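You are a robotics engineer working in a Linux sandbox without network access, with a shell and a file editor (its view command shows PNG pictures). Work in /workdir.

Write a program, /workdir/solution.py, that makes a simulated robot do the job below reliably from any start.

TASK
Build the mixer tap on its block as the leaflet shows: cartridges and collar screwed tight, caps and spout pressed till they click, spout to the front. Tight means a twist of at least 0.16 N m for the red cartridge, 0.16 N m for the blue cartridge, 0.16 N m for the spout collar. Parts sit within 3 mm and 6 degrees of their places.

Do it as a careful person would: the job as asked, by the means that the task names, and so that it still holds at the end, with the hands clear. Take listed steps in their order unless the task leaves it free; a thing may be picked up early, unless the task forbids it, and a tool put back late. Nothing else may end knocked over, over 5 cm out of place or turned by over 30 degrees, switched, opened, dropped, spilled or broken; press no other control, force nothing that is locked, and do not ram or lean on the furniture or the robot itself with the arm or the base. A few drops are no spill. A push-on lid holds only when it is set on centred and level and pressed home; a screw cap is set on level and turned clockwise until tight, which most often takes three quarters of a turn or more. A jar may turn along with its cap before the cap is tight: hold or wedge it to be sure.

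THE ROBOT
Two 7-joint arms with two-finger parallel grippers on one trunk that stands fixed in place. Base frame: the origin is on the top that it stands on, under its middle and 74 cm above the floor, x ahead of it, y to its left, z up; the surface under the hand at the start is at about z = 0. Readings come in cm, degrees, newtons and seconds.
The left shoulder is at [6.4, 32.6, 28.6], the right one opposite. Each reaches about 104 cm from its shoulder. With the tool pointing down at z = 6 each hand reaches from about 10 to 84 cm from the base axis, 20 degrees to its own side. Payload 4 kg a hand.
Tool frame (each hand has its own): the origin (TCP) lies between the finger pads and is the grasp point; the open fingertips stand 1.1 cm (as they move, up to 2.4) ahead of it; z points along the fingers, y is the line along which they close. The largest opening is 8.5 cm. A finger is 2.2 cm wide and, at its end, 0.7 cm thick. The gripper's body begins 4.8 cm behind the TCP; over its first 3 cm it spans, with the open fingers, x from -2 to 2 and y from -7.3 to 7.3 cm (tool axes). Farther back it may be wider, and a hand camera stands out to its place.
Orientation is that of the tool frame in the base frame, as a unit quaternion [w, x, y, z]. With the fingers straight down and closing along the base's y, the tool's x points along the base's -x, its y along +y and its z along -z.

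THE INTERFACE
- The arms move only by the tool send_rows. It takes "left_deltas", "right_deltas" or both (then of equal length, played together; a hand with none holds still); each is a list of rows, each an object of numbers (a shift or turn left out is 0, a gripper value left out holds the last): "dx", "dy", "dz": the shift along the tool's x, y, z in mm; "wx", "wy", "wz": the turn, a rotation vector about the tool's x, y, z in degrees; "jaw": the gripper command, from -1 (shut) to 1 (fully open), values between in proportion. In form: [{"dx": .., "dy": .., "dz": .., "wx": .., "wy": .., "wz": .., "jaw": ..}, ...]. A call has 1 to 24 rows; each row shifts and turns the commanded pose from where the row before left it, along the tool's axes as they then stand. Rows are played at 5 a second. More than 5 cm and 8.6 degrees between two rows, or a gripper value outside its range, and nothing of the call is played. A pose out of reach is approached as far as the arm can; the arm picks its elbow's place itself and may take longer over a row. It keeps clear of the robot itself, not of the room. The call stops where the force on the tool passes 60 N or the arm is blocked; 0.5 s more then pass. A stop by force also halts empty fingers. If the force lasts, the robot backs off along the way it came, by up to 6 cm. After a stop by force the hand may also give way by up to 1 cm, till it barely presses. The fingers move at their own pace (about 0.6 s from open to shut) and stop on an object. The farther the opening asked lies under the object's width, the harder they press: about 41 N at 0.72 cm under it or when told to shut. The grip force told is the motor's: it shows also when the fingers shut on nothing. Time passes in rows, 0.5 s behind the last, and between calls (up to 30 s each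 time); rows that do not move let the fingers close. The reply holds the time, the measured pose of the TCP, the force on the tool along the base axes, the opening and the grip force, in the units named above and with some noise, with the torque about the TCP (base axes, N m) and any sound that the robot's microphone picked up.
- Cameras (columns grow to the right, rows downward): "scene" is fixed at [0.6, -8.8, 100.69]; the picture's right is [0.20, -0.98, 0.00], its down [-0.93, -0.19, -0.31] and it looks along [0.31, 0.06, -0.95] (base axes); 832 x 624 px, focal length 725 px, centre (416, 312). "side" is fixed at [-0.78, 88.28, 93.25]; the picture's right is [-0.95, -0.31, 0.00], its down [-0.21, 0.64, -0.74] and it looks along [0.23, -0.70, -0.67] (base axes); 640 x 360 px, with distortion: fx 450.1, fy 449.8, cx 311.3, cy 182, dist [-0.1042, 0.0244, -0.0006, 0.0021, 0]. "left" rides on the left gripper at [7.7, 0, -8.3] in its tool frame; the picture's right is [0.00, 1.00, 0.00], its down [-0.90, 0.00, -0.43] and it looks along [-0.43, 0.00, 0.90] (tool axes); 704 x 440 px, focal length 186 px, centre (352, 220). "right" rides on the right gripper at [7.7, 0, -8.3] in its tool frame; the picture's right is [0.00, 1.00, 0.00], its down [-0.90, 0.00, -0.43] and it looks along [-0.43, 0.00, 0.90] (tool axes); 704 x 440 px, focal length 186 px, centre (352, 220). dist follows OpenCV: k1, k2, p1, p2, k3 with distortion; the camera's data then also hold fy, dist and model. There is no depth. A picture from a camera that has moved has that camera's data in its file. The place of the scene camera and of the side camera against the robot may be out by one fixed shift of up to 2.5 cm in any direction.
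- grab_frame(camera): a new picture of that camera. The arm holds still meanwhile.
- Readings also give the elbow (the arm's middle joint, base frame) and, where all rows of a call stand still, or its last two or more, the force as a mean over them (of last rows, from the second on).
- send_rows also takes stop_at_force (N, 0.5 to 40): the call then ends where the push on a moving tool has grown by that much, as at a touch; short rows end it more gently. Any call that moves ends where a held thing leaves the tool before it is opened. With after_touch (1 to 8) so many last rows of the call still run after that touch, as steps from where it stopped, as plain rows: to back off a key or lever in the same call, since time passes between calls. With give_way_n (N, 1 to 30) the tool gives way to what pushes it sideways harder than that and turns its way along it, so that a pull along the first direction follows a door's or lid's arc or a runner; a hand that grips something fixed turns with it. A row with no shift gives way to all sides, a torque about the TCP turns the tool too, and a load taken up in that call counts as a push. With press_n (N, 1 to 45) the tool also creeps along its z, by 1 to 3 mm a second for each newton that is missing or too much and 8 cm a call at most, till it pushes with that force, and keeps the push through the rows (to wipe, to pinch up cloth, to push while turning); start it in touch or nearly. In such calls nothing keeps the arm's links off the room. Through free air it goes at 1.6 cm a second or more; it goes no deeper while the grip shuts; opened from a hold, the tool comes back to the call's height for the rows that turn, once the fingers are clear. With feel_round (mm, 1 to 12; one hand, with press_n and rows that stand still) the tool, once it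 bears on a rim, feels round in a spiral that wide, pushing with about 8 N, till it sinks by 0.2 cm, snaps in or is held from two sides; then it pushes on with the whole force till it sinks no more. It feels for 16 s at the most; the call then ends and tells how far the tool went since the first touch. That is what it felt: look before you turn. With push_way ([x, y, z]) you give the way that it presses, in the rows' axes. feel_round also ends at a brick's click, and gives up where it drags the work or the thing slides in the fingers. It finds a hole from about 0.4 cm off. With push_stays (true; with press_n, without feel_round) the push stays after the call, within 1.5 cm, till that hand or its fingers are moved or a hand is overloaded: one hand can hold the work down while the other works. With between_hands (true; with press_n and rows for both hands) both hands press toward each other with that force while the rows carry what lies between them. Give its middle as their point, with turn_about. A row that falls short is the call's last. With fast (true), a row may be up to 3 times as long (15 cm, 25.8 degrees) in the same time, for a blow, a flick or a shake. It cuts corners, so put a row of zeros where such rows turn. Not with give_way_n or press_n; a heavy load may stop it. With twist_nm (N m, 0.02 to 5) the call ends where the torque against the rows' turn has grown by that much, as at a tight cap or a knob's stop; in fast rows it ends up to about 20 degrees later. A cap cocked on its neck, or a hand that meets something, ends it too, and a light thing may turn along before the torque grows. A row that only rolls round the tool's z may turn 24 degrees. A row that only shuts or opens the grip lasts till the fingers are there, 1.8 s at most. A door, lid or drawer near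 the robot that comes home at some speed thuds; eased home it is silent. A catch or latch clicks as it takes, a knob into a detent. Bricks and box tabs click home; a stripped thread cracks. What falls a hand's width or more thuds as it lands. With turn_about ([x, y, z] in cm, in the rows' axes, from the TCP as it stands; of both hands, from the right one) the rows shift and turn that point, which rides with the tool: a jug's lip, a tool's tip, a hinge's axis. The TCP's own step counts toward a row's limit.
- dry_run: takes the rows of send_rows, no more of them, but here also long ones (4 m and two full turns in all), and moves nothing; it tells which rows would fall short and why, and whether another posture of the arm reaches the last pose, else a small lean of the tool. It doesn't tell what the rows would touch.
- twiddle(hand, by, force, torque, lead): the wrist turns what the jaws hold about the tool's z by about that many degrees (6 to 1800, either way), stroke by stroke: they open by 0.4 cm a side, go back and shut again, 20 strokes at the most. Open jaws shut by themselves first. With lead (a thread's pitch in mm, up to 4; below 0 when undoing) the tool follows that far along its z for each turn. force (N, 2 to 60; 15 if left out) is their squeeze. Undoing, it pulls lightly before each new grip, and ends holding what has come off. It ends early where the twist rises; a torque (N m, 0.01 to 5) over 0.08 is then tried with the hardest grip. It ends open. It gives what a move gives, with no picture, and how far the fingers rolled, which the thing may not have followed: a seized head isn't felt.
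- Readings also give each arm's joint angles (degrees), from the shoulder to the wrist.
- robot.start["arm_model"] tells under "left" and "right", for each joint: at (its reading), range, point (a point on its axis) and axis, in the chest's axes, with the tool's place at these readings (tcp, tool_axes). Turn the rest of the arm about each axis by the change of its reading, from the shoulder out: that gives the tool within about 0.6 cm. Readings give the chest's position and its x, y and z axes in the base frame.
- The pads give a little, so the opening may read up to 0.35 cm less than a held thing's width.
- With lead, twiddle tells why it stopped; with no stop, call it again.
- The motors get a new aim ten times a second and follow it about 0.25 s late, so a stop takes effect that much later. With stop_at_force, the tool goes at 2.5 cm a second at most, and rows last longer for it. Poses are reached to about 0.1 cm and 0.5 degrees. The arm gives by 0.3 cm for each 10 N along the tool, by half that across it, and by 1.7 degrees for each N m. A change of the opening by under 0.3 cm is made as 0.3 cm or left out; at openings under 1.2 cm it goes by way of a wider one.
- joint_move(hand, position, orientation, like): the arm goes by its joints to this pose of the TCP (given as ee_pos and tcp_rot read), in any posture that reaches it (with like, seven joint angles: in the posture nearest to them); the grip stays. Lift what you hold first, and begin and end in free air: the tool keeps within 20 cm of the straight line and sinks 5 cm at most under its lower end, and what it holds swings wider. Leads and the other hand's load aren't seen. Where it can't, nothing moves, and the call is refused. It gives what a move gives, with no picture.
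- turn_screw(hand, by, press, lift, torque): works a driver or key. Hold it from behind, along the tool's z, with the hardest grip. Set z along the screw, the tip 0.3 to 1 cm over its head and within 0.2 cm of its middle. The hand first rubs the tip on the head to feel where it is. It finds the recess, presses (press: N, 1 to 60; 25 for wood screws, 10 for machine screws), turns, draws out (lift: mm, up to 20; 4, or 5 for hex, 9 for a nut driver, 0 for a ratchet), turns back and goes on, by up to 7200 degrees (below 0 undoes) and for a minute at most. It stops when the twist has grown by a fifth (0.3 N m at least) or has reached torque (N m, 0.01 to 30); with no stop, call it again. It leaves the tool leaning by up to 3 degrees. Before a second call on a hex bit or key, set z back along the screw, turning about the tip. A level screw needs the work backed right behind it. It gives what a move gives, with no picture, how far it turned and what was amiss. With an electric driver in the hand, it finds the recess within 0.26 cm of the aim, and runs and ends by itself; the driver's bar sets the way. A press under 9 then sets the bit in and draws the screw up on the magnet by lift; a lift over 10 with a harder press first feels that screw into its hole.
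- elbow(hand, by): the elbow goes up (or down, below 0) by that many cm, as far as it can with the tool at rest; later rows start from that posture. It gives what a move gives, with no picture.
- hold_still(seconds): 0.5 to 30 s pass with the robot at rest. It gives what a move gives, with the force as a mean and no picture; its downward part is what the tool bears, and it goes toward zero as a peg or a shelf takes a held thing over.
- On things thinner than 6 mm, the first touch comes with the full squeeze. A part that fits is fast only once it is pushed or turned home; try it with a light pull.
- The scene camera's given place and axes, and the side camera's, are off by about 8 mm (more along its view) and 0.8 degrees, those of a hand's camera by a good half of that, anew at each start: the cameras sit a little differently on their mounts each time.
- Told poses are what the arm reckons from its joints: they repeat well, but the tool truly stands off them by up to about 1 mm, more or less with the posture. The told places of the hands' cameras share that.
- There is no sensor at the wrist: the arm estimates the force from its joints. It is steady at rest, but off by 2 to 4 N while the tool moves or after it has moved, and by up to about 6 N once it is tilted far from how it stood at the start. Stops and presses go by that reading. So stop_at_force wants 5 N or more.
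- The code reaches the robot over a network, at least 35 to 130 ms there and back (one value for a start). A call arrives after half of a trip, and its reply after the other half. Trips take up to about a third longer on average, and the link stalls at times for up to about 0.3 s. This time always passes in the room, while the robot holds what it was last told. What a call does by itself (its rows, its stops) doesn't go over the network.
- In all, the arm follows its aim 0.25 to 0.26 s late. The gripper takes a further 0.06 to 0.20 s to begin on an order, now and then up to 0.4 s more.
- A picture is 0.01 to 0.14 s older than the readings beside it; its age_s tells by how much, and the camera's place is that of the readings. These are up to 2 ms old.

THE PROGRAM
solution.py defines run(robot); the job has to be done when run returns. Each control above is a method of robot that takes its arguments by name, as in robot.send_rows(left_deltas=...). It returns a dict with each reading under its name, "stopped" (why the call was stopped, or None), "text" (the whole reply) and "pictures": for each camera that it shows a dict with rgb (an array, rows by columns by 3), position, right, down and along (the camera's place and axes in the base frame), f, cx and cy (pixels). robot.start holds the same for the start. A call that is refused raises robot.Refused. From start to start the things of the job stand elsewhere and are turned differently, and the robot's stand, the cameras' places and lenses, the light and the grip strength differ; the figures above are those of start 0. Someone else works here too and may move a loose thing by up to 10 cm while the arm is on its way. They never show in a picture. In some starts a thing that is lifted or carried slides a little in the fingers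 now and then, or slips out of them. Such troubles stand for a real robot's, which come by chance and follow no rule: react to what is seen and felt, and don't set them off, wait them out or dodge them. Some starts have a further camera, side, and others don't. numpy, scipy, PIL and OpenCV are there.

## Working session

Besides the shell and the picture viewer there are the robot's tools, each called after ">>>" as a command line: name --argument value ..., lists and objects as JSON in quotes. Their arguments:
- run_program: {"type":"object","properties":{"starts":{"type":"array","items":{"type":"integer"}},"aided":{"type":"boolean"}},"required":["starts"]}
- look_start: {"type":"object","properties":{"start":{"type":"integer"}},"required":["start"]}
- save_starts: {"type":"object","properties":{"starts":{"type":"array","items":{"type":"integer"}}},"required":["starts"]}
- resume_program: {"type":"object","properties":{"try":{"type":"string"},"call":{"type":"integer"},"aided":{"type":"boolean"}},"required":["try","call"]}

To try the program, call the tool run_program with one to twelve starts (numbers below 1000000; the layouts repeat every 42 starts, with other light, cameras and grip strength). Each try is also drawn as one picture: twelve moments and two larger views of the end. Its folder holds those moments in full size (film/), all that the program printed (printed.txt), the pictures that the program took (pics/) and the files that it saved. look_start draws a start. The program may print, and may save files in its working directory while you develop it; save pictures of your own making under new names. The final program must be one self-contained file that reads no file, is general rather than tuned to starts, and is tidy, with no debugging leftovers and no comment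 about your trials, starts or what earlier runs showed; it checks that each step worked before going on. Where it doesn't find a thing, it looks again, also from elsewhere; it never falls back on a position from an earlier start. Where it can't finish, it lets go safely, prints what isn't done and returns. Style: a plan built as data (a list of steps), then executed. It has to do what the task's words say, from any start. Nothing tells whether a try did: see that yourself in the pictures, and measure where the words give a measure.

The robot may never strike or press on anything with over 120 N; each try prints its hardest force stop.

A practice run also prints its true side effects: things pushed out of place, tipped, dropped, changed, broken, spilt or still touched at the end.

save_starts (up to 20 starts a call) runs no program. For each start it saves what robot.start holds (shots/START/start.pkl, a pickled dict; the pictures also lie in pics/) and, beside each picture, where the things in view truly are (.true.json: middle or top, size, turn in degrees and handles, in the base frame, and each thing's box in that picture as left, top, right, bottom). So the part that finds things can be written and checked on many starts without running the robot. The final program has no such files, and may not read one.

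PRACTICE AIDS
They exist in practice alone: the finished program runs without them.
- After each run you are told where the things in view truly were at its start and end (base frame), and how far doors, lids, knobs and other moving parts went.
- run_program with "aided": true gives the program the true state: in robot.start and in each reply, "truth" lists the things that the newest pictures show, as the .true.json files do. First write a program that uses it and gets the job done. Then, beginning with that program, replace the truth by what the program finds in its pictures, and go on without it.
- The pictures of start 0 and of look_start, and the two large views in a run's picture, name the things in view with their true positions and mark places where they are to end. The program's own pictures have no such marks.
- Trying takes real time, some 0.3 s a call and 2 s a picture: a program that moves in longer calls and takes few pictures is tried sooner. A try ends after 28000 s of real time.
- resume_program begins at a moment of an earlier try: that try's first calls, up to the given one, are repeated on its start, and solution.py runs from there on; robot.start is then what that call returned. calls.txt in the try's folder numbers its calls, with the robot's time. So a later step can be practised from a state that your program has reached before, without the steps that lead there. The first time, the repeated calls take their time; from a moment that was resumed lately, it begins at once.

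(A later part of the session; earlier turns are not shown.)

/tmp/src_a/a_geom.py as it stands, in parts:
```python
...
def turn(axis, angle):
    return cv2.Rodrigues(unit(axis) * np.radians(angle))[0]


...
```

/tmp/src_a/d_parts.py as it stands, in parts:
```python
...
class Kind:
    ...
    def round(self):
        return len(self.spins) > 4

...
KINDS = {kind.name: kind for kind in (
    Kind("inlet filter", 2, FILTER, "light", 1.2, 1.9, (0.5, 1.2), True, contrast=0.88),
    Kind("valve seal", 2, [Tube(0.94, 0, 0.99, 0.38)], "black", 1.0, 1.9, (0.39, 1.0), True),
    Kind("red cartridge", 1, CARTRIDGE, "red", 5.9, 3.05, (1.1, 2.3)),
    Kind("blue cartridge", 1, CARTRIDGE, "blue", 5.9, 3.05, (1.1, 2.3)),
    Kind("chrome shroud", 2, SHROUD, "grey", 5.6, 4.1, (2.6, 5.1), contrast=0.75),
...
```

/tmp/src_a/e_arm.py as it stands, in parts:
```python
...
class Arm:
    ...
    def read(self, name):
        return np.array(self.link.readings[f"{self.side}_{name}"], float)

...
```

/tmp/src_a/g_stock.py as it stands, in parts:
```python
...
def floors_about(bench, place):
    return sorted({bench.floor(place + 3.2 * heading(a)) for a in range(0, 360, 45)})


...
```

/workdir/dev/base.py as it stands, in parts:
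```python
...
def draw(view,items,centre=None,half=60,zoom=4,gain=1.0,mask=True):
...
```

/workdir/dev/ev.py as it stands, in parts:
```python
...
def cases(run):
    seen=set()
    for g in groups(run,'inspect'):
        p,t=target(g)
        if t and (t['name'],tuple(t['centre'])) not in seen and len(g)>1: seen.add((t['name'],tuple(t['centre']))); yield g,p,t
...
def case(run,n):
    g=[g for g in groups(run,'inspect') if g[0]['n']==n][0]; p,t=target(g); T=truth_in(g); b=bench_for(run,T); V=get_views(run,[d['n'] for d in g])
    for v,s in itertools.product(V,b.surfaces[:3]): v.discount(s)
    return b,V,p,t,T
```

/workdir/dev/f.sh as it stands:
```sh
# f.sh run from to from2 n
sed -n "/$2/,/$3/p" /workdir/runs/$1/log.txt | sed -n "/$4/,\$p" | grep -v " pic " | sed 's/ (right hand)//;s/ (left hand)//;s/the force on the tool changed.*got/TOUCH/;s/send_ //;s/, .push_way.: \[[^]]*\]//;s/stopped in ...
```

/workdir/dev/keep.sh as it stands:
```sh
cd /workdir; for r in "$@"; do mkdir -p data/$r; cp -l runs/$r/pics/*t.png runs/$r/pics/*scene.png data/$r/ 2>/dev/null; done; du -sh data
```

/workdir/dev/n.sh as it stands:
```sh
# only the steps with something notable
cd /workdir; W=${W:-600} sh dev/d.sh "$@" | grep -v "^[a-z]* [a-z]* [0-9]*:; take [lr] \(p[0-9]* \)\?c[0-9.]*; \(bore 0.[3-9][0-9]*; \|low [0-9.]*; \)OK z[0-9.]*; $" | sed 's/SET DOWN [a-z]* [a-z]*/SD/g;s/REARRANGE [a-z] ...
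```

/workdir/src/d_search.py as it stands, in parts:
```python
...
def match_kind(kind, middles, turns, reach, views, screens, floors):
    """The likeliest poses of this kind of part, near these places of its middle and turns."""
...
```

>>> run_program --starts '[70,4,10,12,17,18,20,21]' --aided true

```text
start 70: the program ran to its end; ended at 2287 s after 1157 calls; force stops 0; side effects: none; picture: runs/037_start70/film.png
truly, at the start (base frame, cm): mixer body middle [28.4, -9.4, 3.6], turned -97.0 degrees; inlet filter middle [44.6, 29.2, 0.6], turned -13.0 degrees; valve seal middle [38.9, 8.8, 1.0], turned 147.0 degrees; chrome shroud middle [28.8, 25.4, 3.8], turned -8.0 degrees; cross handle middle [43.4, 15.1, 1.9], turned -19.0 degrees; inlet filter middle [21.6, -48.8, 1.0], turned 81.0 degrees; valve seal middle [23.0, -28.0, 1.0], turned 24.0 degrees; chrome shroud middle [8.6, -51.3, 2.0], turned -44.0 degrees; cross handle middle [36.1, -39.0, 1.9], turned 71.0 degrees; spout seal middle [33.7, 30.0, 1.1], turned 103.0 degrees; spout bush middle [39.4, 24.7, 1.8], turned -111.0 degrees; red cartridge middle [30.6, 14.5, 4.0], turned 83.0 degrees; red index cap middle [24.5, 26.3, 1.7], turned 83.0 degrees; blue cartridge middle [25.1, -33.2, 4.0], turned 83.0 degrees; blue index cap middle [18.1, -44.0, 1.7], turned -45.0 degrees; spout collar middle [46.2, 22.8, 2.0], turned 83.0 degrees
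truly, at the end (base frame, cm): mixer body middle [28.4, -9.4, 3.6], turned -97.0 degrees; valve seal middle [27.3, -18.3, 5.7], turned -34.0 degrees; chrome shroud middle [29.4, -0.5, 6.8], turned -44.0 degrees; cross handle middle [29.4, -0.5, 10.5], turned -7.0 degrees; inlet filter middle [27.3, -18.3, 4.6], turned -59.0 degrees; valve seal middle [29.5, -0.5, 5.7], turned -66.0 degrees; chrome shroud middle [27.3, -18.3, 6.8], turned 147.0 degrees; cross handle middle [27.3, -18.3, 10.5], turned 83.0 degrees; spout seal middle [28.3, -9.4, 4.5], turned 161.0 degrees; spout bush middle [28.4, -9.4, 5.8], turned -158.0 degrees; red cartridge middle [29.4, -0.4, 9.3], turned 42.0 degrees; red index cap middle [29.4, -0.4, 12.1], turned 67.0 degrees; blue cartridge middle [27.3, -18.3, 9.3], turned 177.0 degrees; blue index cap middle [27.3, -18.3, 12.1], turned 148.0 degrees; spout collar middle [28.4, -9.4, 6.4], turned 69.0 degrees; swan-neck spout middle [23.4, -8.8, 13.8], turned -97.0 degrees
inlet filter (red socket): the inlet filter does not go into the bore; trying again
inlet filter (blue socket): the inlet filter has slipped; trying again
The tap is built.

start 4: the program ran to its end; ended at 1666 s after 905 calls; force stops 0; side effects: none; picture: runs/037_start4/film.png
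truly, at the start (base frame, cm): mixer body middle [31.4, -8.4, 3.6], turned -94.0 degrees; inlet filter middle [40.4, 30.7, 0.6], turned -85.0 degrees; valve seal middle [28.1, 29.8, 0.9], turned 179.0 degrees; chrome shroud middle [38.6, 23.5, 3.8], turned 170.0 degrees; cross handle middle [40.5, 15.2, 1.9], turned -89.0 degrees; inlet filter middle [43.9, -36.0, 1.6], turned 68.0 degrees; valve seal middle [21.1, -48.0, 0.5], turned -107.0 degrees; chrome shroud middle [32.9, -39.0, 3.8], turned -1.0 degrees; cross handle middle [52.0, -36.4, 1.7], turned 98.0 degrees; spout seal middle [43.2, 8.9, 0.5], turned -12.0 degrees; spout bush middle [49.8, 16.9, 1.8], turned 116.0 degrees; red cartridge middle [32.5, 14.2, 4.0], turned 91.0 degrees; red index cap middle [25.8, 21.8, 1.7], turned 72.0 degrees; blue cartridge middle [33.4, -33.8, 4.0], turned 91.0 degrees; blue index cap middle [26.0, -44.9, 1.7], turned 91.0 degrees; spout collar middle [46.8, 24.5, 2.0], turned 91.0 degrees
truly, at the end (base frame, cm): mixer body middle [31.4, -8.4, 3.6], turned -94.0 degrees; chrome shroud middle [30.7, -17.5, 6.8], turned 127.0 degrees; cross handle middle [32.0, 0.5, 10.5], turned -94.0 degrees; valve seal middle [32.0, 0.6, 5.7], turned 110.0 degrees; chrome shroud middle [32.0, 0.6, 6.8], turned 65.0 degrees; cross handle middle [30.8, -17.4, 10.5], turned -93.0 degrees; spout seal middle [31.4, -8.5, 4.5], turned -40.0 degrees; spout bush middle [31.4, -8.5, 5.8], turned 82.0 degrees; red cartridge middle [32.0, 0.5, 9.3], turned 157.0 degrees; red index cap middle [32.0, 0.5, 12.1], turned 59.0 degrees; blue cartridge middle [30.7, -17.4, 9.3], turned 124.0 degrees; blue index cap middle [30.7, -17.4, 12.1], turned 7.0 degrees; spout collar middle [31.4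, -8.4, 6.4], turned 78.0 degrees; swan-neck spout middle [26.4, -8.2, 13.8], turned -93.0 degrees; dishcloth middle [14.2, 65.3, 0.3], its own corners [[-1.6, 80.9, 0.3], [-1.3, 50.7, 0.5], [29.1, 50.3, 0.3], [28.8, 80.6, 0.3]], 100% lying open; spout board middle [36.9, -39.2, 2.0], turned -89.0 degrees
inlet filter (red socket): the inlet filter is not where it was seen; trying again
valve seal (red socket): the valve seal does not go into the bore; trying again
The tap is built.

start 10: the program ran to its end; ended at 1579 s after 801 calls; force stops 0; side effects: none; picture: runs/037_start10/film.png
truly, at the start (base frame, cm): mixer body middle [23.4, 11.6, 3.6], turned 173.0 degrees; inlet filter middle [36.9, 41.7, 1.6], turned -27.0 degrees; valve seal middle [28.0, 27.4, 1.5], turned -74.0 degrees; chrome shroud middle [52.7, 45.9, 3.2], turned -24.0 degrees; cross handle middle [42.8, 30.1, 1.9], turned -95.0 degrees; inlet filter middle [48.1, -35.5, 0.6], turned 66.0 degrees; valve seal middle [17.5, -23.7, 0.5], turned -128.0 degrees; chrome shroud middle [46.2, -25.5, 3.8], turned -155.0 degrees; cross handle middle [22.5, -16.3, 1.9], turned -117.0 degrees; spout seal middle [50.4, 33.5, 1.5], turned 5.0 degrees; spout bush middle [41.9, 24.2, 1.3], turned -135.0 degrees; red cartridge middle [34.8, 30.0, 4.0], turned 85.0 degrees; red index cap middle [30.2, 42.9, 1.7], turned 71.0 degrees; blue cartridge middle [30.4, -17.8, 4.0], turned 85.0 degrees; blue index cap middle [22.0, -28.1, 1.7], turned 85.0 degrees; spout collar middle [50.1, 38.6, 2.0], turned 85.0 degrees
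truly, at the end (base frame, cm): mixer body middle [23.4, 11.5, 3.6], turned 173.0 degrees; inlet filter middle [32.3, 10.3, 4.6], turned -87.0 degrees; valve seal middle [32.3, 10.3, 5.7], turned -96.0 degrees; chrome shroud middle [14.5, 12.7, 6.8], turned 118.0 degrees; cross handle middle [32.4, 10.4, 10.5], turned 172.0 degrees; inlet filter middle [14.4, 12.7, 4.6], turned 155.0 degrees; valve seal middle [14.5, 12.7, 5.7], turned -124.0 degrees; chrome shroud middle [32.4, 10.4, 6.8], turned -112.0 degrees; cross handle middle [14.5, 12.7, 10.5], turned -97.0 degrees; spout seal middle [23.4, 11.5, 4.5], turned -50.0 degrees; spout bush middle [23.4, 11.6, 5.8], turned 135.0 degrees; red cartridge middle [32.3, 10.4, 9.3], turned 133.0 degrees; red index cap middle [32.3, 10.4, 12.1], turned 13.0 degrees; blue cartridge middle [14.5, 12.7, 9.3], turned -156.0 degrees; blue index cap middle [14.5, 12.7, 12.1], turned 97.0 degrees; spout collar middle [23.4, 11.5, 6.4], turned 137.0 degrees
The tap is built.

start 12: the program ran to its end; ended at 1800 s after 907 calls; force stops 0; side effects: none; picture: runs/037_start12/film.png
truly, at the start (base frame, cm): mixer body middle [25.9, 1.5, 3.6], turned -35.0 degrees; inlet filter middle [44.3, 33.3, 1.6], turned -90.0 degrees; valve seal middle [33.5, 38.6, 1.0], turned -43.0 degrees; chrome shroud middle [40.8, 20.9, 3.8], turned 122.0 degrees; cross handle middle [49.7, 16.2, 1.4], turned 3.0 degrees; inlet filter middle [25.6, -40.8, 1.0], turned 39.0 degrees; valve seal middle [20.3, -31.8, 1.5], turned -44.0 degrees; chrome shroud middle [30.1, -32.0, 3.8], turned -95.0 degrees; cross handle middle [37.3, -25.8, 1.9], turned 176.0 degrees; spout seal middle [24.2, 25.6, 1.5], turned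 87.0 degrees; spout bush middle [50.3, 37.7, 1.3], turned 11.0 degrees; red cartridge middle [34.9, 22.6, 4.0], turned 86.0 degrees; red index cap middle [28.2, 34.1, 1.7], turned 86.0 degrees; blue cartridge middle [31.3, -25.3, 4.0], turned 86.0 degrees; blue index cap middle [24.9, -35.2, 1.7], turned 82.0 degrees; spout collar middle [51.8, 30.2, 2.0], turned -146.0 degrees
truly, at the end (base frame, cm): mixer body middle [25.9, 1.5, 3.6], turned -35.0 degrees; chrome shroud middle [33.3, -3.8, 6.8], turned 84.0 degrees; cross handle middle [33.3, -3.8, 10.5], turned 144.0 degrees; inlet filter middle [33.3, -3.7, 4.6], turned -57.0 degrees; valve seal middle [33.3, -3.8, 5.7], turned -15.0 degrees; chrome shroud middle [18.6, 6.6, 6.8], turned -21.0 degrees; cross handle middle [18.5, 6.6, 10.5], turned -125.0 degrees; spout seal middle [25.9, 1.5, 4.5], turned 48.0 degrees; spout bush middle [25.9, 1.4, 5.8], turned 91.0 degrees; red cartridge middle [18.6, 6.7, 9.3], turned 122.0 degrees; red index cap middle [18.6, 6.7, 12.1], turned -128.0 degrees; blue cartridge middle [33.2, -3.7, 9.3], turned 175.0 degrees; blue index cap middle [33.2, -3.7, 12.1], turned 89.0 degrees; spout collar middle [25.9, 1.5, 6.4], turned -100.0 degrees; swan-neck spout middle [23.0, -2.6, 13.8], turned -35.0 degrees; dishcloth middle [21.3, 75.2, 0.3], its own corners [[7.0, 92.1, 0.3], [4.6, 62.0, 0.5], [34.8, 58.9, 0.3], [37.3, 89.0, 0.3]], 100% lying open
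cross handle (red socket): the fingers did not shut on the cross handle; trying again
The tap is built.

start 17: the program ran to its end; ended at 1627 s after 843 calls; force stops 0; side effects: none; picture: runs/037_start17/film.png
truly, at the start (base frame, cm): mixer body middle [21.5, -8.7, 3.6], turned 77.0 degrees; inlet filter middle [36.5, 16.5, 1.6], turned 53.0 degrees; valve seal middle [20.1, 19.8, 0.5], turned -176.0 degrees; chrome shroud middle [34.7, 29.5, 3.8], turned -136.0 degrees; cross handle middle [44.6, 12.4, 1.9], turned 131.0 degrees; inlet filter middle [26.0, -39.4, 1.6], turned -172.0 degrees; valve seal middle [41.8, -34.8, 1.5], turned -70.0 degrees; chrome shroud middle [33.5, -39.3, 3.8], turned 76.0 degrees; cross handle middle [32.8, -30.9, 1.9], turned 50.0 degrees; spout seal middle [50.7, 29.9, 0.5], turned -12.0 degrees; spout bush middle [21.7, 31.6, 1.3], turned 152.0 degrees; red cartridge middle [32.0, 15.6, 4.0], turned 84.0 degrees; red index cap middle [25.3, 25.1, 1.7], turned 50.0 degrees; blue cartridge middle [25.6, -33.6, 4.0], turned 83.0 degrees; blue index cap middle [16.9, -43.6, 1.7], turned 83.0 degrees; spout collar middle [48.2, 22.0, 2.0], turned -82.0 degrees
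truly, at the end (base frame, cm): mixer body middle [21.4, -8.8, 3.6], turned 77.0 degrees; inlet filter middle [23.5, 0.0, 4.6], turned 29.0 degrees; valve seal middle [23.4, 0.0, 5.7], turned 22.0 degrees; chrome shroud middle [23.5, 0.0, 6.8], turned 162.0 degrees; cross handle middle [23.5, 0.0, 10.5], turned 77.0 degrees; inlet filter middle [19.4, -17.5, 4.6], turned -111.0 degrees; valve seal middle [19.4, -17.4, 5.7], turned -7.0 degrees; chrome shroud middle [19.4, -17.5, 6.8], turned -141.0 degrees; cross handle middle [19.4, -17.5, 10.5], turned 77.0 degrees; spout seal middle [21.5, -8.8, 4.5], turned -149.0 degrees; spout bush middle [21.5, -8.8, 5.8], turned 23.0 degrees; red cartridge middle [19.4, -17.5, 9.3], turned 112.0 degrees; red index cap middle [19.4, -17.5, 12.1], turned 27.0 degrees; blue cartridge middle [23.5, 0.0, 9.3], turned 168.0 degrees; blue index cap middle [23.5, 0.0, 12.1], turned 12.0 degrees; spout collar middle [21.4, -8.8, 6.4], turned -95.0 degrees
valve seal (blue socket): the valve seal does not go into the bore; trying again
The tap is built.

start 18: the program ran to its end; ended at 1651 s after 886 calls; force stops 0; side effects: none; picture: runs/037_start18/film.png
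truly, at the start (base frame, cm): mixer body middle [26.4, -16.9, 3.6], turned 14.0 degrees; inlet filter middle [35.6, 17.8, 1.6], turned -77.0 degrees; valve seal middle [30.0, 12.5, 1.5], turned 126.0 degrees; chrome shroud middle [38.7, 22.7, 3.8], turned 71.0 degrees; cross handle middle [38.4, 8.8, 1.9], turned -92.0 degrees; inlet filter middle [21.2, -45.2, 1.6], turned 22.0 degrees; valve seal middle [47.6, -34.9, 0.5], turned -60.0 degrees; chrome shroud middle [26.5, -51.4, 3.8], turned -89.0 degrees; cross handle middle [37.9, -38.1, 1.9], turned 65.0 degrees; spout seal middle [31.6, 24.3, 1.0], turned 36.0 degrees; spout bush middle [49.5, 10.2, 1.3], turned 79.0 degrees; red cartridge middle [30.4, 8.3, 4.0], turned 88.0 degrees; red index cap middle [23.3, 19.6, 1.7], turned 88.0 degrees; blue cartridge middle [26.8, -41.2, 2.5], turned 90.0 degrees; blue index cap middle [19.5, -48.9, 1.7], turned 101.0 degrees; spout collar middle [45.3, 17.7, 2.0], turned 88.0 degrees
truly, at the end (base frame, cm): mixer body middle [26.4, -16.9, 3.6], turned 14.0 degrees; inlet filter middle [35.2, -14.7, 4.7], turned -102.0 degrees; valve seal middle [35.1, -14.6, 5.8], turned -137.0 degrees; chrome shroud middle [35.2, -14.7, 6.8], turned 34.0 degrees; cross handle middle [17.7, -19.0, 10.5], turned -76.0 degrees; inlet filter middle [17.7, -19.0, 4.7], turned 113.0 degrees; valve seal middle [17.7, -18.9, 5.8], turned 81.0 degrees; chrome shroud middle [17.7, -19.0, 6.8], turned 109.0 degrees; cross handle middle [35.2, -14.8, 10.5], turned 104.0 degrees; spout seal middle [26.5, -16.8, 4.5], turned 112.0 degrees; spout bush middle [26.4, -16.9, 5.8], turned -127.0 degrees; red cartridge middle [17.7, -19.0, 9.3], turned -175.0 degrees; red index cap middle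 [17.7, -19.0, 12.1], turned 62.0 degrees; blue cartridge middle [35.2, -14.7, 9.3], turned 153.0 degrees; blue index cap middle [35.2, -14.7, 12.1], turned -59.0 degrees; spout collar middle [26.4, -16.9, 6.4], turned -169.0 degrees
valve seal (red socket): the valve seal has slipped; trying again
The tap is built.

start 20: the program ran to its end; ended at 1501 s after 759 calls; force stops 0; side effects: none; picture: runs/037_start20/film.png
truly, at the start (base frame, cm): mixer body middle [20.3, -13.9, 3.6], turned 173.0 degrees; inlet filter middle [34.1, 21.7, 1.6], turned 118.0 degrees; valve seal middle [36.7, 32.3, 1.0], turned 172.0 degrees; chrome shroud middle [28.8, 31.6, 3.8], turned 49.0 degrees; cross handle middle [41.4, 14.3, 1.9], turned 179.0 degrees; inlet filter middle [16.5, -32.9, 0.6], turned -86.0 degrees; valve seal middle [20.0, -26.3, 0.9], turned 177.0 degrees; chrome shroud middle [35.6, -29.1, 3.8], turned -53.0 degrees; cross handle middle [44.3, -30.2, 1.9], turned 53.0 degrees; spout seal middle [34.8, 11.7, 1.1], turned -8.0 degrees; spout bush middle [47.3, 10.7, 0.8], turned -110.0 degrees; red cartridge middle [30.5, 16.7, 4.0], turned 88.0 degrees; red index cap middle [23.2, 24.1, 1.7], turned -107.0 degrees; blue cartridge middle [28.7, -31.3, 4.0], turned 88.0 degrees; blue index cap middle [20.8, -42.0, 1.7], turned 88.0 degrees; spout collar middle [45.4, 26.1, 2.0], turned 88.0 degrees
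truly, at the end (base frame, cm): 
blue index cap (blue socket): the blue index cap has slipped; trying again
blue index cap (blue socket): the blue index cap has slipped; trying again
blue index cap (blue socket): the blue index cap does not go into its place; trying again
Stopped: the blue index cap has not clicked. Not done: blue index cap (blue socket); spout seal (spout socket); spout bush (spout socket); spout collar (spout socket); spout (spout socket)

start 21: the program ran to its end; ended at 1713 s after 924 calls; force stops 0; side effects: none; picture: runs/037_start21/film.png
truly, at the start (base frame, cm): mixer body middle [32.2, -3.3, 3.6], turned 164.0 degrees; inlet filter middle [28.9, 35.6, 0.6], turned 165.0 degrees; valve seal middle [44.2, 17.1, 1.5], turned -26.0 degrees; chrome shroud middle [34.4, 32.1, 3.8], turned 68.0 degrees; cross handle middle [36.8, 19.0, 1.9], turned -84.0 degrees; inlet filter middle [31.4, -36.0, 1.6], turned 154.0 degrees; valve seal middle [52.1, -37.1, 0.9], turned -84.0 degrees; chrome shroud middle [31.8, -49.0, 2.0], turned 177.0 degrees; cross handle middle [43.6, -28.1, 1.9], turned 87.0 degrees; spout seal middle [24.4, 15.5, 1.5], turned 68.0 degrees; spout bush middle [25.7, 23.5, 1.8], turned 37.0 degrees; red cartridge middle [29.0, 17.4, 4.0], turned 96.0 degrees; red index cap middle [20.4, 27.5, 1.7], turned 96.0 degrees; blue cartridge middle [33.4, -30.1, 4.0], turned 90.0 degrees; blue index cap middle [25.9, -41.1, 1.7], turned 90.0 degrees; spout collar middle [43.4, 27.9, 2.0], turned -137.0 degrees
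truly, at the end (base frame, cm): mixer body middle [32.3, -3.3, 3.6], turned 164.0 degrees; inlet filter middle [23.7, -0.7, 4.6], turned 49.0 degrees; valve seal middle [40.9, -5.7, 5.7], turned -58.0 degrees; chrome shroud middle [40.9, -5.7, 6.8], turned 22.0 degrees; cross handle middle [40.9, -5.8, 10.5], turned -107.0 degrees; inlet filter middle [40.9, -5.8, 4.6], turned -156.0 degrees; chrome shroud middle [23.6, -0.7, 6.8], turned 88.0 degrees; cross handle middle [23.6, -0.7, 10.5], turned 164.0 degrees; spout seal middle [32.2, -3.3, 4.5], turned 51.0 degrees; spout bush middle [32.3, -3.3, 5.8], turned 1.0 degrees; red cartridge middle [40.9, -5.8, 9.3], turned 149.0 degrees; red index cap middle [40.9, -5.8, 12.1], turned 59.0 degrees; blue cartridge middle [23.6, -0.8, 9.3], turned -135.0 degrees; blue index cap middle [23.6, -0.8, 12.1], turned -103.0 degrees; spout collar middle [32.3, -3.3, 6.4], turned -79.0 degrees; swan-neck spout middle [33.7, 1.5, 13.8], turned 164.0 degrees
inlet filter (blue socket): the inlet filter is not where it was seen; trying again
chrome shroud (blue socket): the chrome shroud has slid in the fingers; trying again
blue index cap (blue socket): the blue index cap has slipped; trying again
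The tap is built.
```

```bash
cd /workdir && R=$(cd runs; ls -d 037*); sh dev/keep.sh $R; W=520 sh dev/n.sh $R | head -70
```

```text
2.3G	data
== 037_start10
stock 70 fil1.8 OFF(e0.17 tilt 10/0); SURVEYED spout [ 44.26 -30.64 1. ] 2.14 180 15s; 
filter blue 200:; take r c0.5; HAND [0.18, 0.06, -0.03, 0.0]; bore 0.43; OK z4.6; 
handle red 928:; take l c0.3; in hand agree 0.23; low 9.59; OK z10.5; 
handle blue 981:; take l c0.1; in hand agree 0.23; low 9.61; OK z10.5; 
bush spout 1212:; RE; take l t27 p27 c0.3; SD; take r c0.2; sock [-0.03 -0.04] 0.65; low 6.4; OK z5.8 e0.17; 
spout spout 1505:; spout [ 44.18 -30.55 1. ] 0.0 180.2 1.37; take r c0.1; low 5.37; ; END t 1579.3 cpu 83; 
== 037_start12
stock 71 fil*1.5 OFF(e0.46 tilt 45/42) sea0.9 OFF(e0.18 tilt 26/0) cap1.7 OFF(e0.25 tilt 0/0); SURVEYED spout [ 45.4 -37.98 1. ] 2.17 179 33s; 
handle red 990:; RE; take l t27 p27 c1.2; !! the fingers did not shut on the cross handle; 
cap red 1218:; RE cap; take l p10 c0.5; SD cap; take l c0.4; low 11.54; OK z12.1; 
cap blue 1303:; RE cap; take r p10 c0.8; SD cap; take l c0.2; low 11.84; OK z12.1; 
spout spout 1738:; spout [ 45.43 -37.89 1. ] 0.0 179.9 1.53; take r c0.1; low 5.14; ; END t 1799.9 cpu 147; 
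== 037_start17
SURVEYED spout [ 39.14 -46.68 1. ] 1.67 180 24s; 
filter blue 226:; take l c0.1; in hand agree 0.19; bore 0.54; OK z4.6; 
seal blue 336:; take r c0.6; touch -0.14; !! the valve seal does not go into the bore; 
seal blue 389:; SD; take r c0.1; sock [-0. -0.04] 0.66; bore 0.5; OK z5.7; 
shroud red 814:; RE; take r p10 c0.5; SD; stock 439 EXTRA(spout bush 0.9 [45. 8. 1.]); take l c0.1; low 4.0; OK z6.8; 
cap blue 1127:; RE cap; take r p20 c1.5; SD cap; take l c0.2; low 11.57; OK z12.1; 
spout spout 1564:; spout [ 39.27 -46.75 1. ] 0.0 179.7 1.61; take r c0.2; low 5.13; ; END t 1627.0 cpu 106; 
== 037_start18
stock 70 bus*1.1 OFF(e0.34 tilt 35/34); SURVEYED spout [ 43.13 -51.87 1. ] 1.93 180 13s; 
filter red 138:; take r p10 c1.0; sock [-0.03 -0.04] 0.62; bore 0.44; OK z5.1 TILT 6; 
seal red 271:; take l c0.1; 170 l joint t 293.3 [24.93, -10.28, 13.26] F [1.4, -0.4, 0.1] Tz 0.08 o 1.43 0 q [66 33 -1 96 0 52 19] stopped (left hand): the held thing left the tool heard: thud; !! the valve seal has slipped; 
seal red 293:; LOOK AROUND [ 24.93 -10.28 13.26]; take r p10 c1.1; bore 0.36; OK z6.2 TILT 5; 
cartridge blue 594:; RE; take r t90 p40 c2.3; SD; 353 REFUSED joint_move was refused: it found no way there; nothing moved {'position': [31.33, 0.72, 12.65], 'like': [69.61, 57.6, -0.0, 68.64, 23.09, 98.8, -155.62], 'orientation': [0.27, 0.69, -0.58, 0.32]} [24.1, 25.0, -0.3, 139.5, 44.7, 50.0, 17.1]; take r c0.2; low 6.76; OK z9.3; 
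handle red 987:; take l c0.1; in hand agree 0.24; low 9.58; OK z10.5; 
cap blue 1135:; RE cap; take r p10 c0.5; SD cap; take l c0.2; low 11.57; OK z12.1; 
seal spout 1229:; stock 668 sea*1.6 OFF(e0.09 tilt 21/29); RE; take l t29 p29 c0.2; SD; take l c0.2; bore 0.92; OK z4.5; 
spout spout 1589:; spout [ 43.11 -51.83 1. ] 0.0 179.6 1.55; take r c0.2; low 5.18; ; END t 1651.4 cpu 92; 
== 037_start20
stock 79 MISS(valve seal t90); SURVEYED spout [ 43.2 -43.48 1. ] 1.85 180 20s; 
filter blue 211:; stock 122 MISS(valve seal t90); RE; take r t18 p28 c1.6; SD; take l c0.2; bore 0.45; OK z4.6; 
seal blue 437:; RE; take l t90 p20 c2.5; SD; take l c0.1; HAND [-0.0, 0.03, 0.28, 0.0]; bore 0.43; OK z5.7; 
cartridge red 544:; take l c0.2; HAND [-0.14, 0.07, -0.05, 0.0]; low 6.71; OK z9.3; 
shroud blue 958:; stock 491 han1.4 OFF(e0.23 tilt 0/0); take l c0.5; low 4.0; OK z6.8; 
handle blue 1088:; take l c0.2; in hand agree 0.2; low 9.57; OK z10.5; 
cap blue 1191:; RE cap; take r p20 c1.4; SD cap; 633 r joint t 1229.8 [36.55, -0.71, 25.0] F [1.2, -2.5, -0.6] Tz 0.13 o 1.2 0 q [ 58 14 1 105 21 52 110] stopped (right hand): the held thing left the tool heard: thud; !! the blue index cap has slipped; 
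cap blue 1229:; LOOK AROUND [36.55 -0.71 25. ]; stock 644 sea*1.7 OFF(e0.34 tilt 30/35); RE cap; take l t90 p30 c2.6; SD cap; 669 l joint t 1294.2 [34.52, 5.84, 11.72] F [-1.6, 0.9, 0.5] Tz 0.11 o 1.27 0 q [ 35 27 -11 112 7 42 59] stopped (left hand): the held thing left the tool heard: thud; !! the blue index cap has slipped; 
cap blue 1294:; LOOK AROUND [34.52 5.84 11.72]; stock 680 cap*1.7 OFF(e0.06 tilt 0/180); stock 690 cap*1.8 OFF(e0.15 tilt 0/180); take r c0.1; !! the blue index cap does not go into its place; 
cap blue 1385:; SD cap; stock 728 cap*1.6 OFF(e0.08 tilt 0/180); take l c0.1; low 11.39; pressed top False; !! the blue index cap has not clicked; END t 1500.7 cpu 96; 
== 037_start21
stock 68 MISS(valve seal t90); SURVEYED spout [ 48.49 -41.58 1. ] 1.55 -180 20s; 
filter blue 188:; RE; take l t19 p3 c1.1; SD; take r p10 c0.8; !! the inlet filter is not where it was seen; 
filter blue 272:; LOOK AROUND [ 21.1 -15.88 0.58]; take r c0.2; bore 0.5; OK z10.8; 
seal red 348:; take l c0.0; HAND []; bore 0.49; OK z5.7; 
cartridge red 511:; take l c0.2; HAND [-0.08, -0.04, 0.24, 0.0]; low 6.82; OK z9.3; 
shroud red 860:; take l c0.0; low 4.08; OK z6.8 e0.17; 
shroud blue 912:; RE; take r t90 p40 c2.0; SD; take l c0.1; HAND [-0.07, 0.04, 0.77, 0.0]; !! the chrome shroud has slid in the fingers; 
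shroud blue 1013:; SD; take l c0.0; low 4.06; OK z6.8; 
cap blue 1274:; RE cap; take r p10 c0.5; SD cap; 702 r joint t 1305.2 [43.76, -25.15, 24.37] F [-0.4, 0.4, -0.3] Tz 0.02 o 1.2 0 q [ 15 16 0 100 4 66 57] stopped (right hand): the held thing left the tool heard: thud; !! the blue index cap has slipped; 
cap blue 1305:; LOOK AROUND [ 43.76 -25.15 24.37]; take r c0.1; low 11.58; OK z12.1; 
spout spout 1639:; spout [ 48.37 -41.6 1. ] 0.0 -180.0 1.49; take r c0.1; low 5.31; ; END t 1713.1 cpu 118; 
== 037_start4
stock 67 MISS(valve seal t90) fil1.8 OFF(e0.26 tilt 0/0) sea1.1 OFF(e0.29 tilt 0/0) shr1.5 OFF(e0.24 tilt 0/0) MISS(cross handle t27) car1.5 OFF(e0.22 tilt 0/0) cap1.8 OFF(e0.30 tilt 0/0); SURVEYED spout [ 48.38 -45.03 1. ] 1.78 -180 17s; 
filter red 134:; take r c0.1; !! the inlet filter is not where it was seen; 
filter red 166:; LOOK AROUND [ 43.88 -35.88 1.58]; stock 97 MISS(cross handle t27); RE; take r p40 c4.7; SD; take r c0.1; bore 0.54; OK z4.6 e0.17; 
filter blue 280:; stock 166 col0.9 OFF(e0.22 tilt 0/0); take l c0.4; bore 0.54; OK z4.6; 
seal red 338:; take r p10 c1.0; touch -0.16; !! the valve seal does not go into the bore; 
seal red 380:; SD; take r c0.1; bore 0.5; OK z5.7; 
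shroud blue 962:; stock 520 col0.9 OFF(e0.22 tilt 0/0); take l c0.0; low 4.04; OK z6.8; 
handle blue 1066:; RE; take r t27 p27 c1.1; SD; take r c0.5; in hand agree 0.21; low 9.59; OK z10.5; 
cap blue 1241:; RE cap; take r p10 c0.5; SD cap; take r c0.4; low 11.55; OK z12.1; 
spout spout 1604:; spout [ 48.47 -44.99 1. ] 0.0 -179.9 1.49; take r c0.1; low 5.17; ; END t 1665.8 cpu 125; 
== 037_start70
stock 75 sea*1.5 OFF(e0.27 tilt 42/37); SURVEYED spout [ 38.61 -46.34 1. ] 1.89 180 40s; 
filter red 141:; take l c0.7; sock [-0.03 0.03] 0.56; touch -0.19; !! the inlet filter does not go into the bore; 
filter red 212:; SD; take r p10 c0.8; bore 0.48; OK z4.6; 
filter blue 287:; RE; take r t57 p37 c1.0; SD; 178 r joint t 340.6 [39.27, -8.84, 23.94] F [1.0, -0.9, -0.4] Tz 0.31 o 1.12 0 q [ 28 27 1 86 -11 81 70] stopped (right hand): the held thing left the tool heard: thud; !! the inlet filter has slipped; 
```

```bash
cd /workdir && W=200 sh dev/f.sh 037_start20 "STEP blue index" "END" "take blue" 110 | grep -v "^[0-9]* [lr] joint\|^stock\|sighted" | grep -v "o 1.[45][0-9]* 0 $" | cut -c1-190
```

```text
take blue index cap right [ 20.81 -42.09   1.65] tilt 0 tool 20 hold [ 0.24 -0.    2.91] cost 1.4 | true [20.8, -42.0, 1.7] tilt 0 yaw 88.0 z [1.0, 2.3]
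623 r  [17.77, -45.42, 17.81] F [0.4, -0.4, -0.2] o 1.15 0 
625 r  [21.42, -42.56, 7.34] F [0.7, -0.7, 1.2] o 1.15 0 
626 r  [21.42, -42.56, 7.35] F [0.4, -0.7, 0.7] o 3.44 0 
628 r {'saf': 7} [21.45, -42.59, 3.8] F [1.9, -0.7, 0.7] o 3.44 0 
629 r  [21.43, -42.58, 3.89] F [1.3, -0.5, 0.5] o 2.08 35 
630 r  [21.45, -42.6, 8.36] F [2.0, 0.3, -0.9] o 2.08 35 
SET DOWN blue index cap
631 r  [21.4, -42.63, 24.84] F [0.2, -0.2, 1.0] o 2.08 34 
TROUBLE in set_down : the blue index cap has slipped
STEP blue index cap blue cpu 83
634 r  [36.55, -0.71, 25.0] F [1.3, -2.4, -0.6] o 2.88 0 
635 r  [36.54, -0.74, 27.07] F [1.7, -1.8, -0.7] o 2.88 0 
LOOK AROUND [36.55 -0.71 25.  ]
656 l  [37.05, -3.11, 8.94] F [-0.2, -1.1, -0.1] o 1.24 0 
REARRANGE blue index cap
take blue index cap left [39.29  6.73  1.03] tilt 90 tool 30 hold [-0.96  0.    2.58] cost 2.6 | true [39.3, 6.7, 1.0] tilt 90 yaw -126.0 z [-0.2, 2.2]
660 l  [36.1, -0.23, 12.29] F [-1.3, -1.5, -0.6] o 1.24 0 
662 l  [40.45, 5.84, 6.28] F [0.1, -0.8, 0.0] o 1.24 0 
663 l  [40.45, 5.84, 6.28] F [0.2, -0.8, -0.3] o 3.44 0 
665 l {'saf': 7} [40.42, 5.89, 2.69] F [0.6, 0.0, -1.2] o 3.44 0 
666 l  [40.42, 5.9, 2.69] F [0.4, 0.1, -1.3] o 2.04 34 
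667 l  [40.46, 5.87, 7.27] F [0.1, 0.6, -0.6] o 2.04 34 
SET DOWN blue index cap
668 l  [40.46, 5.86, 12.55] F [1.6, 0.4, -0.6] o 2.04 34 
TROUBLE in set_down : the blue index cap has slipped
STEP blue index cap blue cpu 89
670 l  [34.51, 5.83, 11.72] F [-1.4, 1.0, 0.6] o 2.83 0 
671 l  [34.55, 5.87, 20.75] F [0.4, 2.0, -0.8] o 2.88 0 
LOOK AROUND [34.52  5.84 11.72]
take blue index cap right [33.84 -0.8   0.65] tilt 0 tool 0 hold [0.   0.   2.73] cost 0.1 | true [33.7, -0.8, 0.7] tilt 180 yaw 94.0 z [0.0, 1.3]
694 r  [33.78, -0.84, 6.27] F [1.1, -0.6, 0.9] o 3.4 0 
696 r {'saf': 7} [33.79, -0.91, 2.67] F [0.7, 0.0, 0.8] o 3.4 0 
697 r  [33.8, -0.91, 2.68] F [0.8, 0.1, 0.9] o 2.08 35 
698 r  [33.76, -0.89, 7.21] F [0.1, -0.1, -1.1] o 2.08 34 
699 r  [33.78, -0.87, 11.82] F [0.9, -0.1, 0.5] o 2.08 35 
  true in hand (array([ 0.1 , -0.01, -0.03]), 179)
702 r {'saf': 14} [11.37, -12.82, 15.38] F [1.6, -1.2, 1.3] o 2.08 35 
  lined up; spins 36
703 r {'saf': 7} [11.37, -12.83, 14.88] F [0.4, -0.3, 1.5] o 2.08 34  5: TOUCH
704 r {'saf': 7} [11.37, -12.82, 14.88] F [1.5, 0.3, 1.2] o 2.08 34  4: TOUCH
705 r {'press_n': 8, 'feel_round': 3} [11.66, -12.67, 14.86] F [0.7, 3.2, 6.9] o 2.08 34  the right tool went since the first touch: [0.31, 0.16, 0.0]
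706 r {'saf': 7} [11.69, -12.78, 14.84] F [1.2, -0.5, 1.7] o 2.08 35  3: TOUCH
707 r {'saf': 7} [11.66, -12.93, 14.85] F [1.2, 0.0, 1.0] o 2.08 34  3: TOUCH
708 r {'press_n': 8, 'feel_round': 6} [11.04, -12.79, 14.86] F [0.5, -5.2, 6.4] o 2.08 34  the right tool went since the first touch: [-0.63, 0.11, 0.0]
709 r {'saf': 7} [11.06, -12.71, 14.85] F [1.1, -1.9, 0.5] o 2.08 35  3: TOUCH
710 r {'saf': 7} [11.07, -12.69, 14.85] F [1.7, -1.1, 0.2] o 2.08 34  3: TOUCH
TROUBLE in lower_to : the blue index cap does not go into its place
STEP blue index cap blue cpu 93
711 r  [11.03, -12.69, 16.21] F [1.7, -1.8, -1.1] o 2.08 35 
SET DOWN blue index cap
712 r  [11.09, -12.67, 18.76] F [1.1, -0.5, -0.8] o 2.08 34 
714 r  [25.68, 7.75, 5.23] F [1.8, -0.7, -0.1] o 2.08 34 
715 r {'saf': 7} [25.64, 7.77, 2.7] F [0.8, -0.5, 0.8] o 2.08 34 
716 r  [25.64, 7.77, 2.7] F [0.7, -0.5, 0.8] o 2.95 0 
717 r  [25.76, 7.73, 6.59] F [0.9, -0.5, -1.3] o 2.95 0 
take blue index cap left [25.49  7.85  0.65] tilt 0 tool 0 hold [0.   0.   2.73] cost 0.1 | true [25.5, 7.8, 0.7] tilt 180 yaw -136.0 z [0.0, 1.3]
```

```bash
cd /workdir && cat > dev/e24.py <<'E'
exec(open('/workdir/dev/ev.py').read())
ims=[]
for run in sorted(os.listdir('data')):
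    for g,p,t in cases(run):
        k=KINDS[t['name']]
        if not k.reversible and t['tilt']>150 or run=='037_start20' and 'cap' in k.name and t['tilt']<3 and g[0]['n']<640:
            b,V,p,t,T=case(run,g[0]['n']); c=np.array(t['centre']); out=[]
            for R in (np.eye(3),turn(X,180)):
                q=max(match_kind(k,[c],R[None],0.6,V,[],floors_about(b,c)),key=lambda p:p.merit); out.append(round(q.merit,2))
            print(run,g[0]['n'],k.name,t['tilt'],*out)
            ims.append(np.hstack([draw(v,[],c,22,5,1.3,False) for v in V[:3]]))
ims+=[0*ims[0]]*(len(ims)%2)
cv2.imwrite('dev/out/a.png',np.vstack([np.hstack(ims[k:k+2]) for k in range(0,len(ims),2)]))
E
python3 dev/e24.py | tail
```

```text
023_start28 419 chrome shroud 180 1.18 1.38
023_start28 453 chrome shroud 180 0.89 1.28
023_start28 468 chrome shroud 180 0.89 1.43
037_start20 586 red index cap 0 2.06 0.72
037_start20 617 blue index cap 0 1.85 0.69
037_start20 686 blue index cap 180 1.8 0.76
037_start20 724 blue index cap 180 1.65 0.71
```

View /workdir/dev/out/a.png

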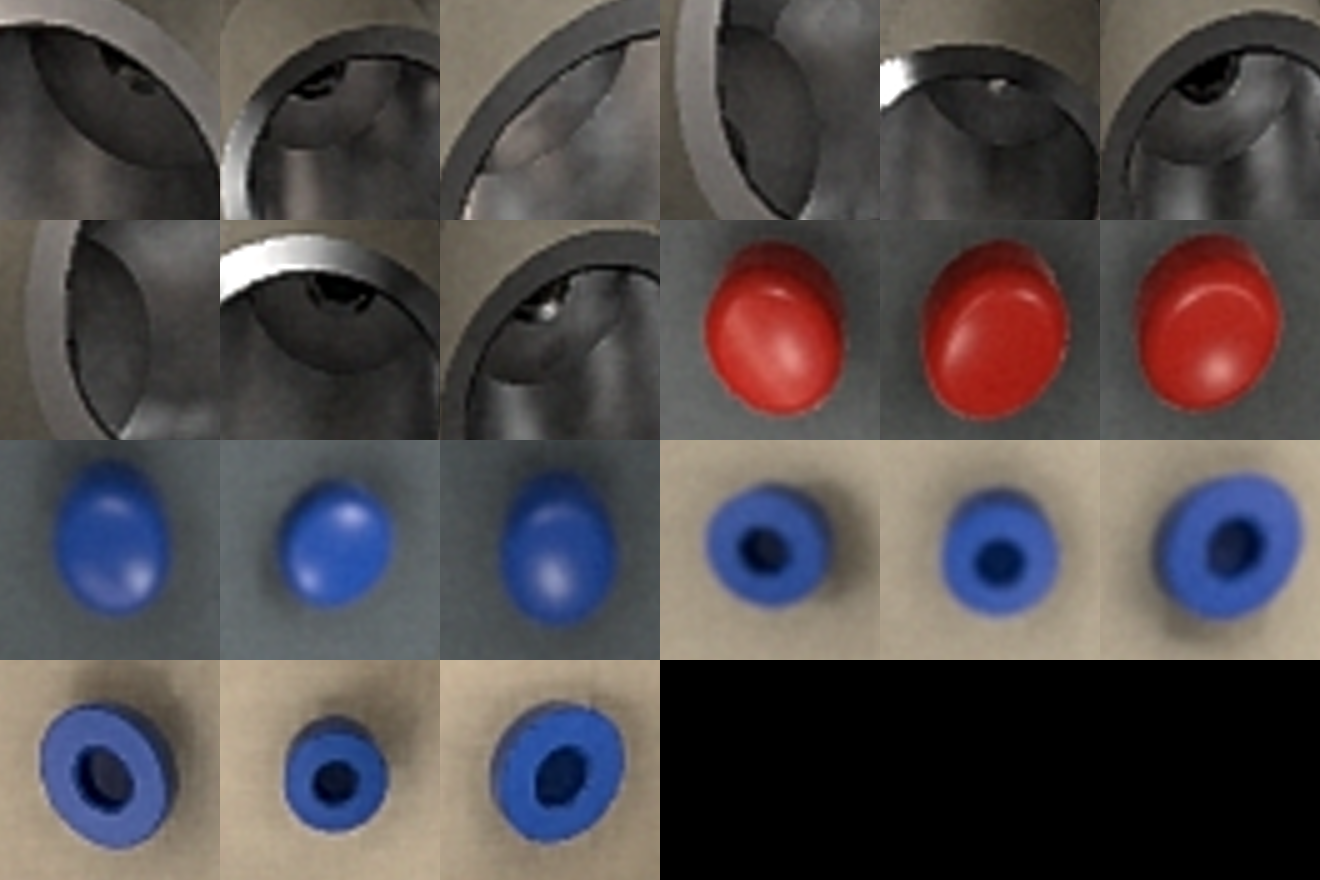

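```bash
cd /workdir && sed -n '/def look_from/,/def [a-z_]*(self/p' src/g_bench.py | head -40; sed -n '/def follow_block/,$p' src/g_bench.py; grep -n "SPOUT" src/[a-h]*.py | cut -c1-120 | grep -v g_stock; sed -n '/^def tool_axes/,/^$/p;/^def level/,/^$/p;/^class Trouble/,/^@data/p' src/a_geom.py
```

```text
    def look_from(self, arms, eye, target=None, pitches=(0, -15, 15, -30), roll=None):
        """The views, one or none, that the first able arm takes from about this place."""
        target = at_height(eye, 0) if target is None else target
        for arm in arms:
            for pose in itertools.islice(self.vantages(arm, eye, target, pitches, arm.angles[6] if roll is None else roll), 3):
                with suppress(NoWay):
                    self.go(arm, pose)
                    return [arm.look()]
        return []

    def find_station(self):
    def follow_block(self, arm):
        """Finds the block again after it has been moved, and with it the parts that are fitted to it."""
        views = [view for along in (-6, 6) for view in self.look_from([arm], self.block([along, 0, 29]))]
        block = seek_block(views, self.block, 11, 40)
        if agreement(MARKS, block, views) < 0.25:
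            raise Lost("the block is not to be seen")
        for part in self.parts:
            if part.fitted:
                part.pose = block @ self.block.inverse() @ part.pose
        self.block = block
        for each in self.working:
            each.block = block
src/d_parts.py:78:SPOUT = KINDS["spout"] = Kind("spout", 1, spout_pieces(), "grey", 17.1, 1.85, (10.7, 13.0), False, (0,
src/g_bench.py:50:        return [Slab((8.0, 2.8), 0.0, SPOUT.height, part.pose @ offset(5.2)) for part in self.parts if
src/h_grip.py:70:                blind = kind is SPOUT and spin != 0
def tool_axes(yaw, pitch=0.0):
    """A tool that points down with level jaws; a positive pitch raises the side with the camera."""
    return turn(UP, yaw) @ DOWN @ turn(Y, pitch)

class Trouble(Exception):
    """A move or a step did not go as it should."""


class Lost(Trouble):
    """Trying again would not help."""


class NoWay(Trouble):
    """A move was not begun, as no safe way was found for it."""
```

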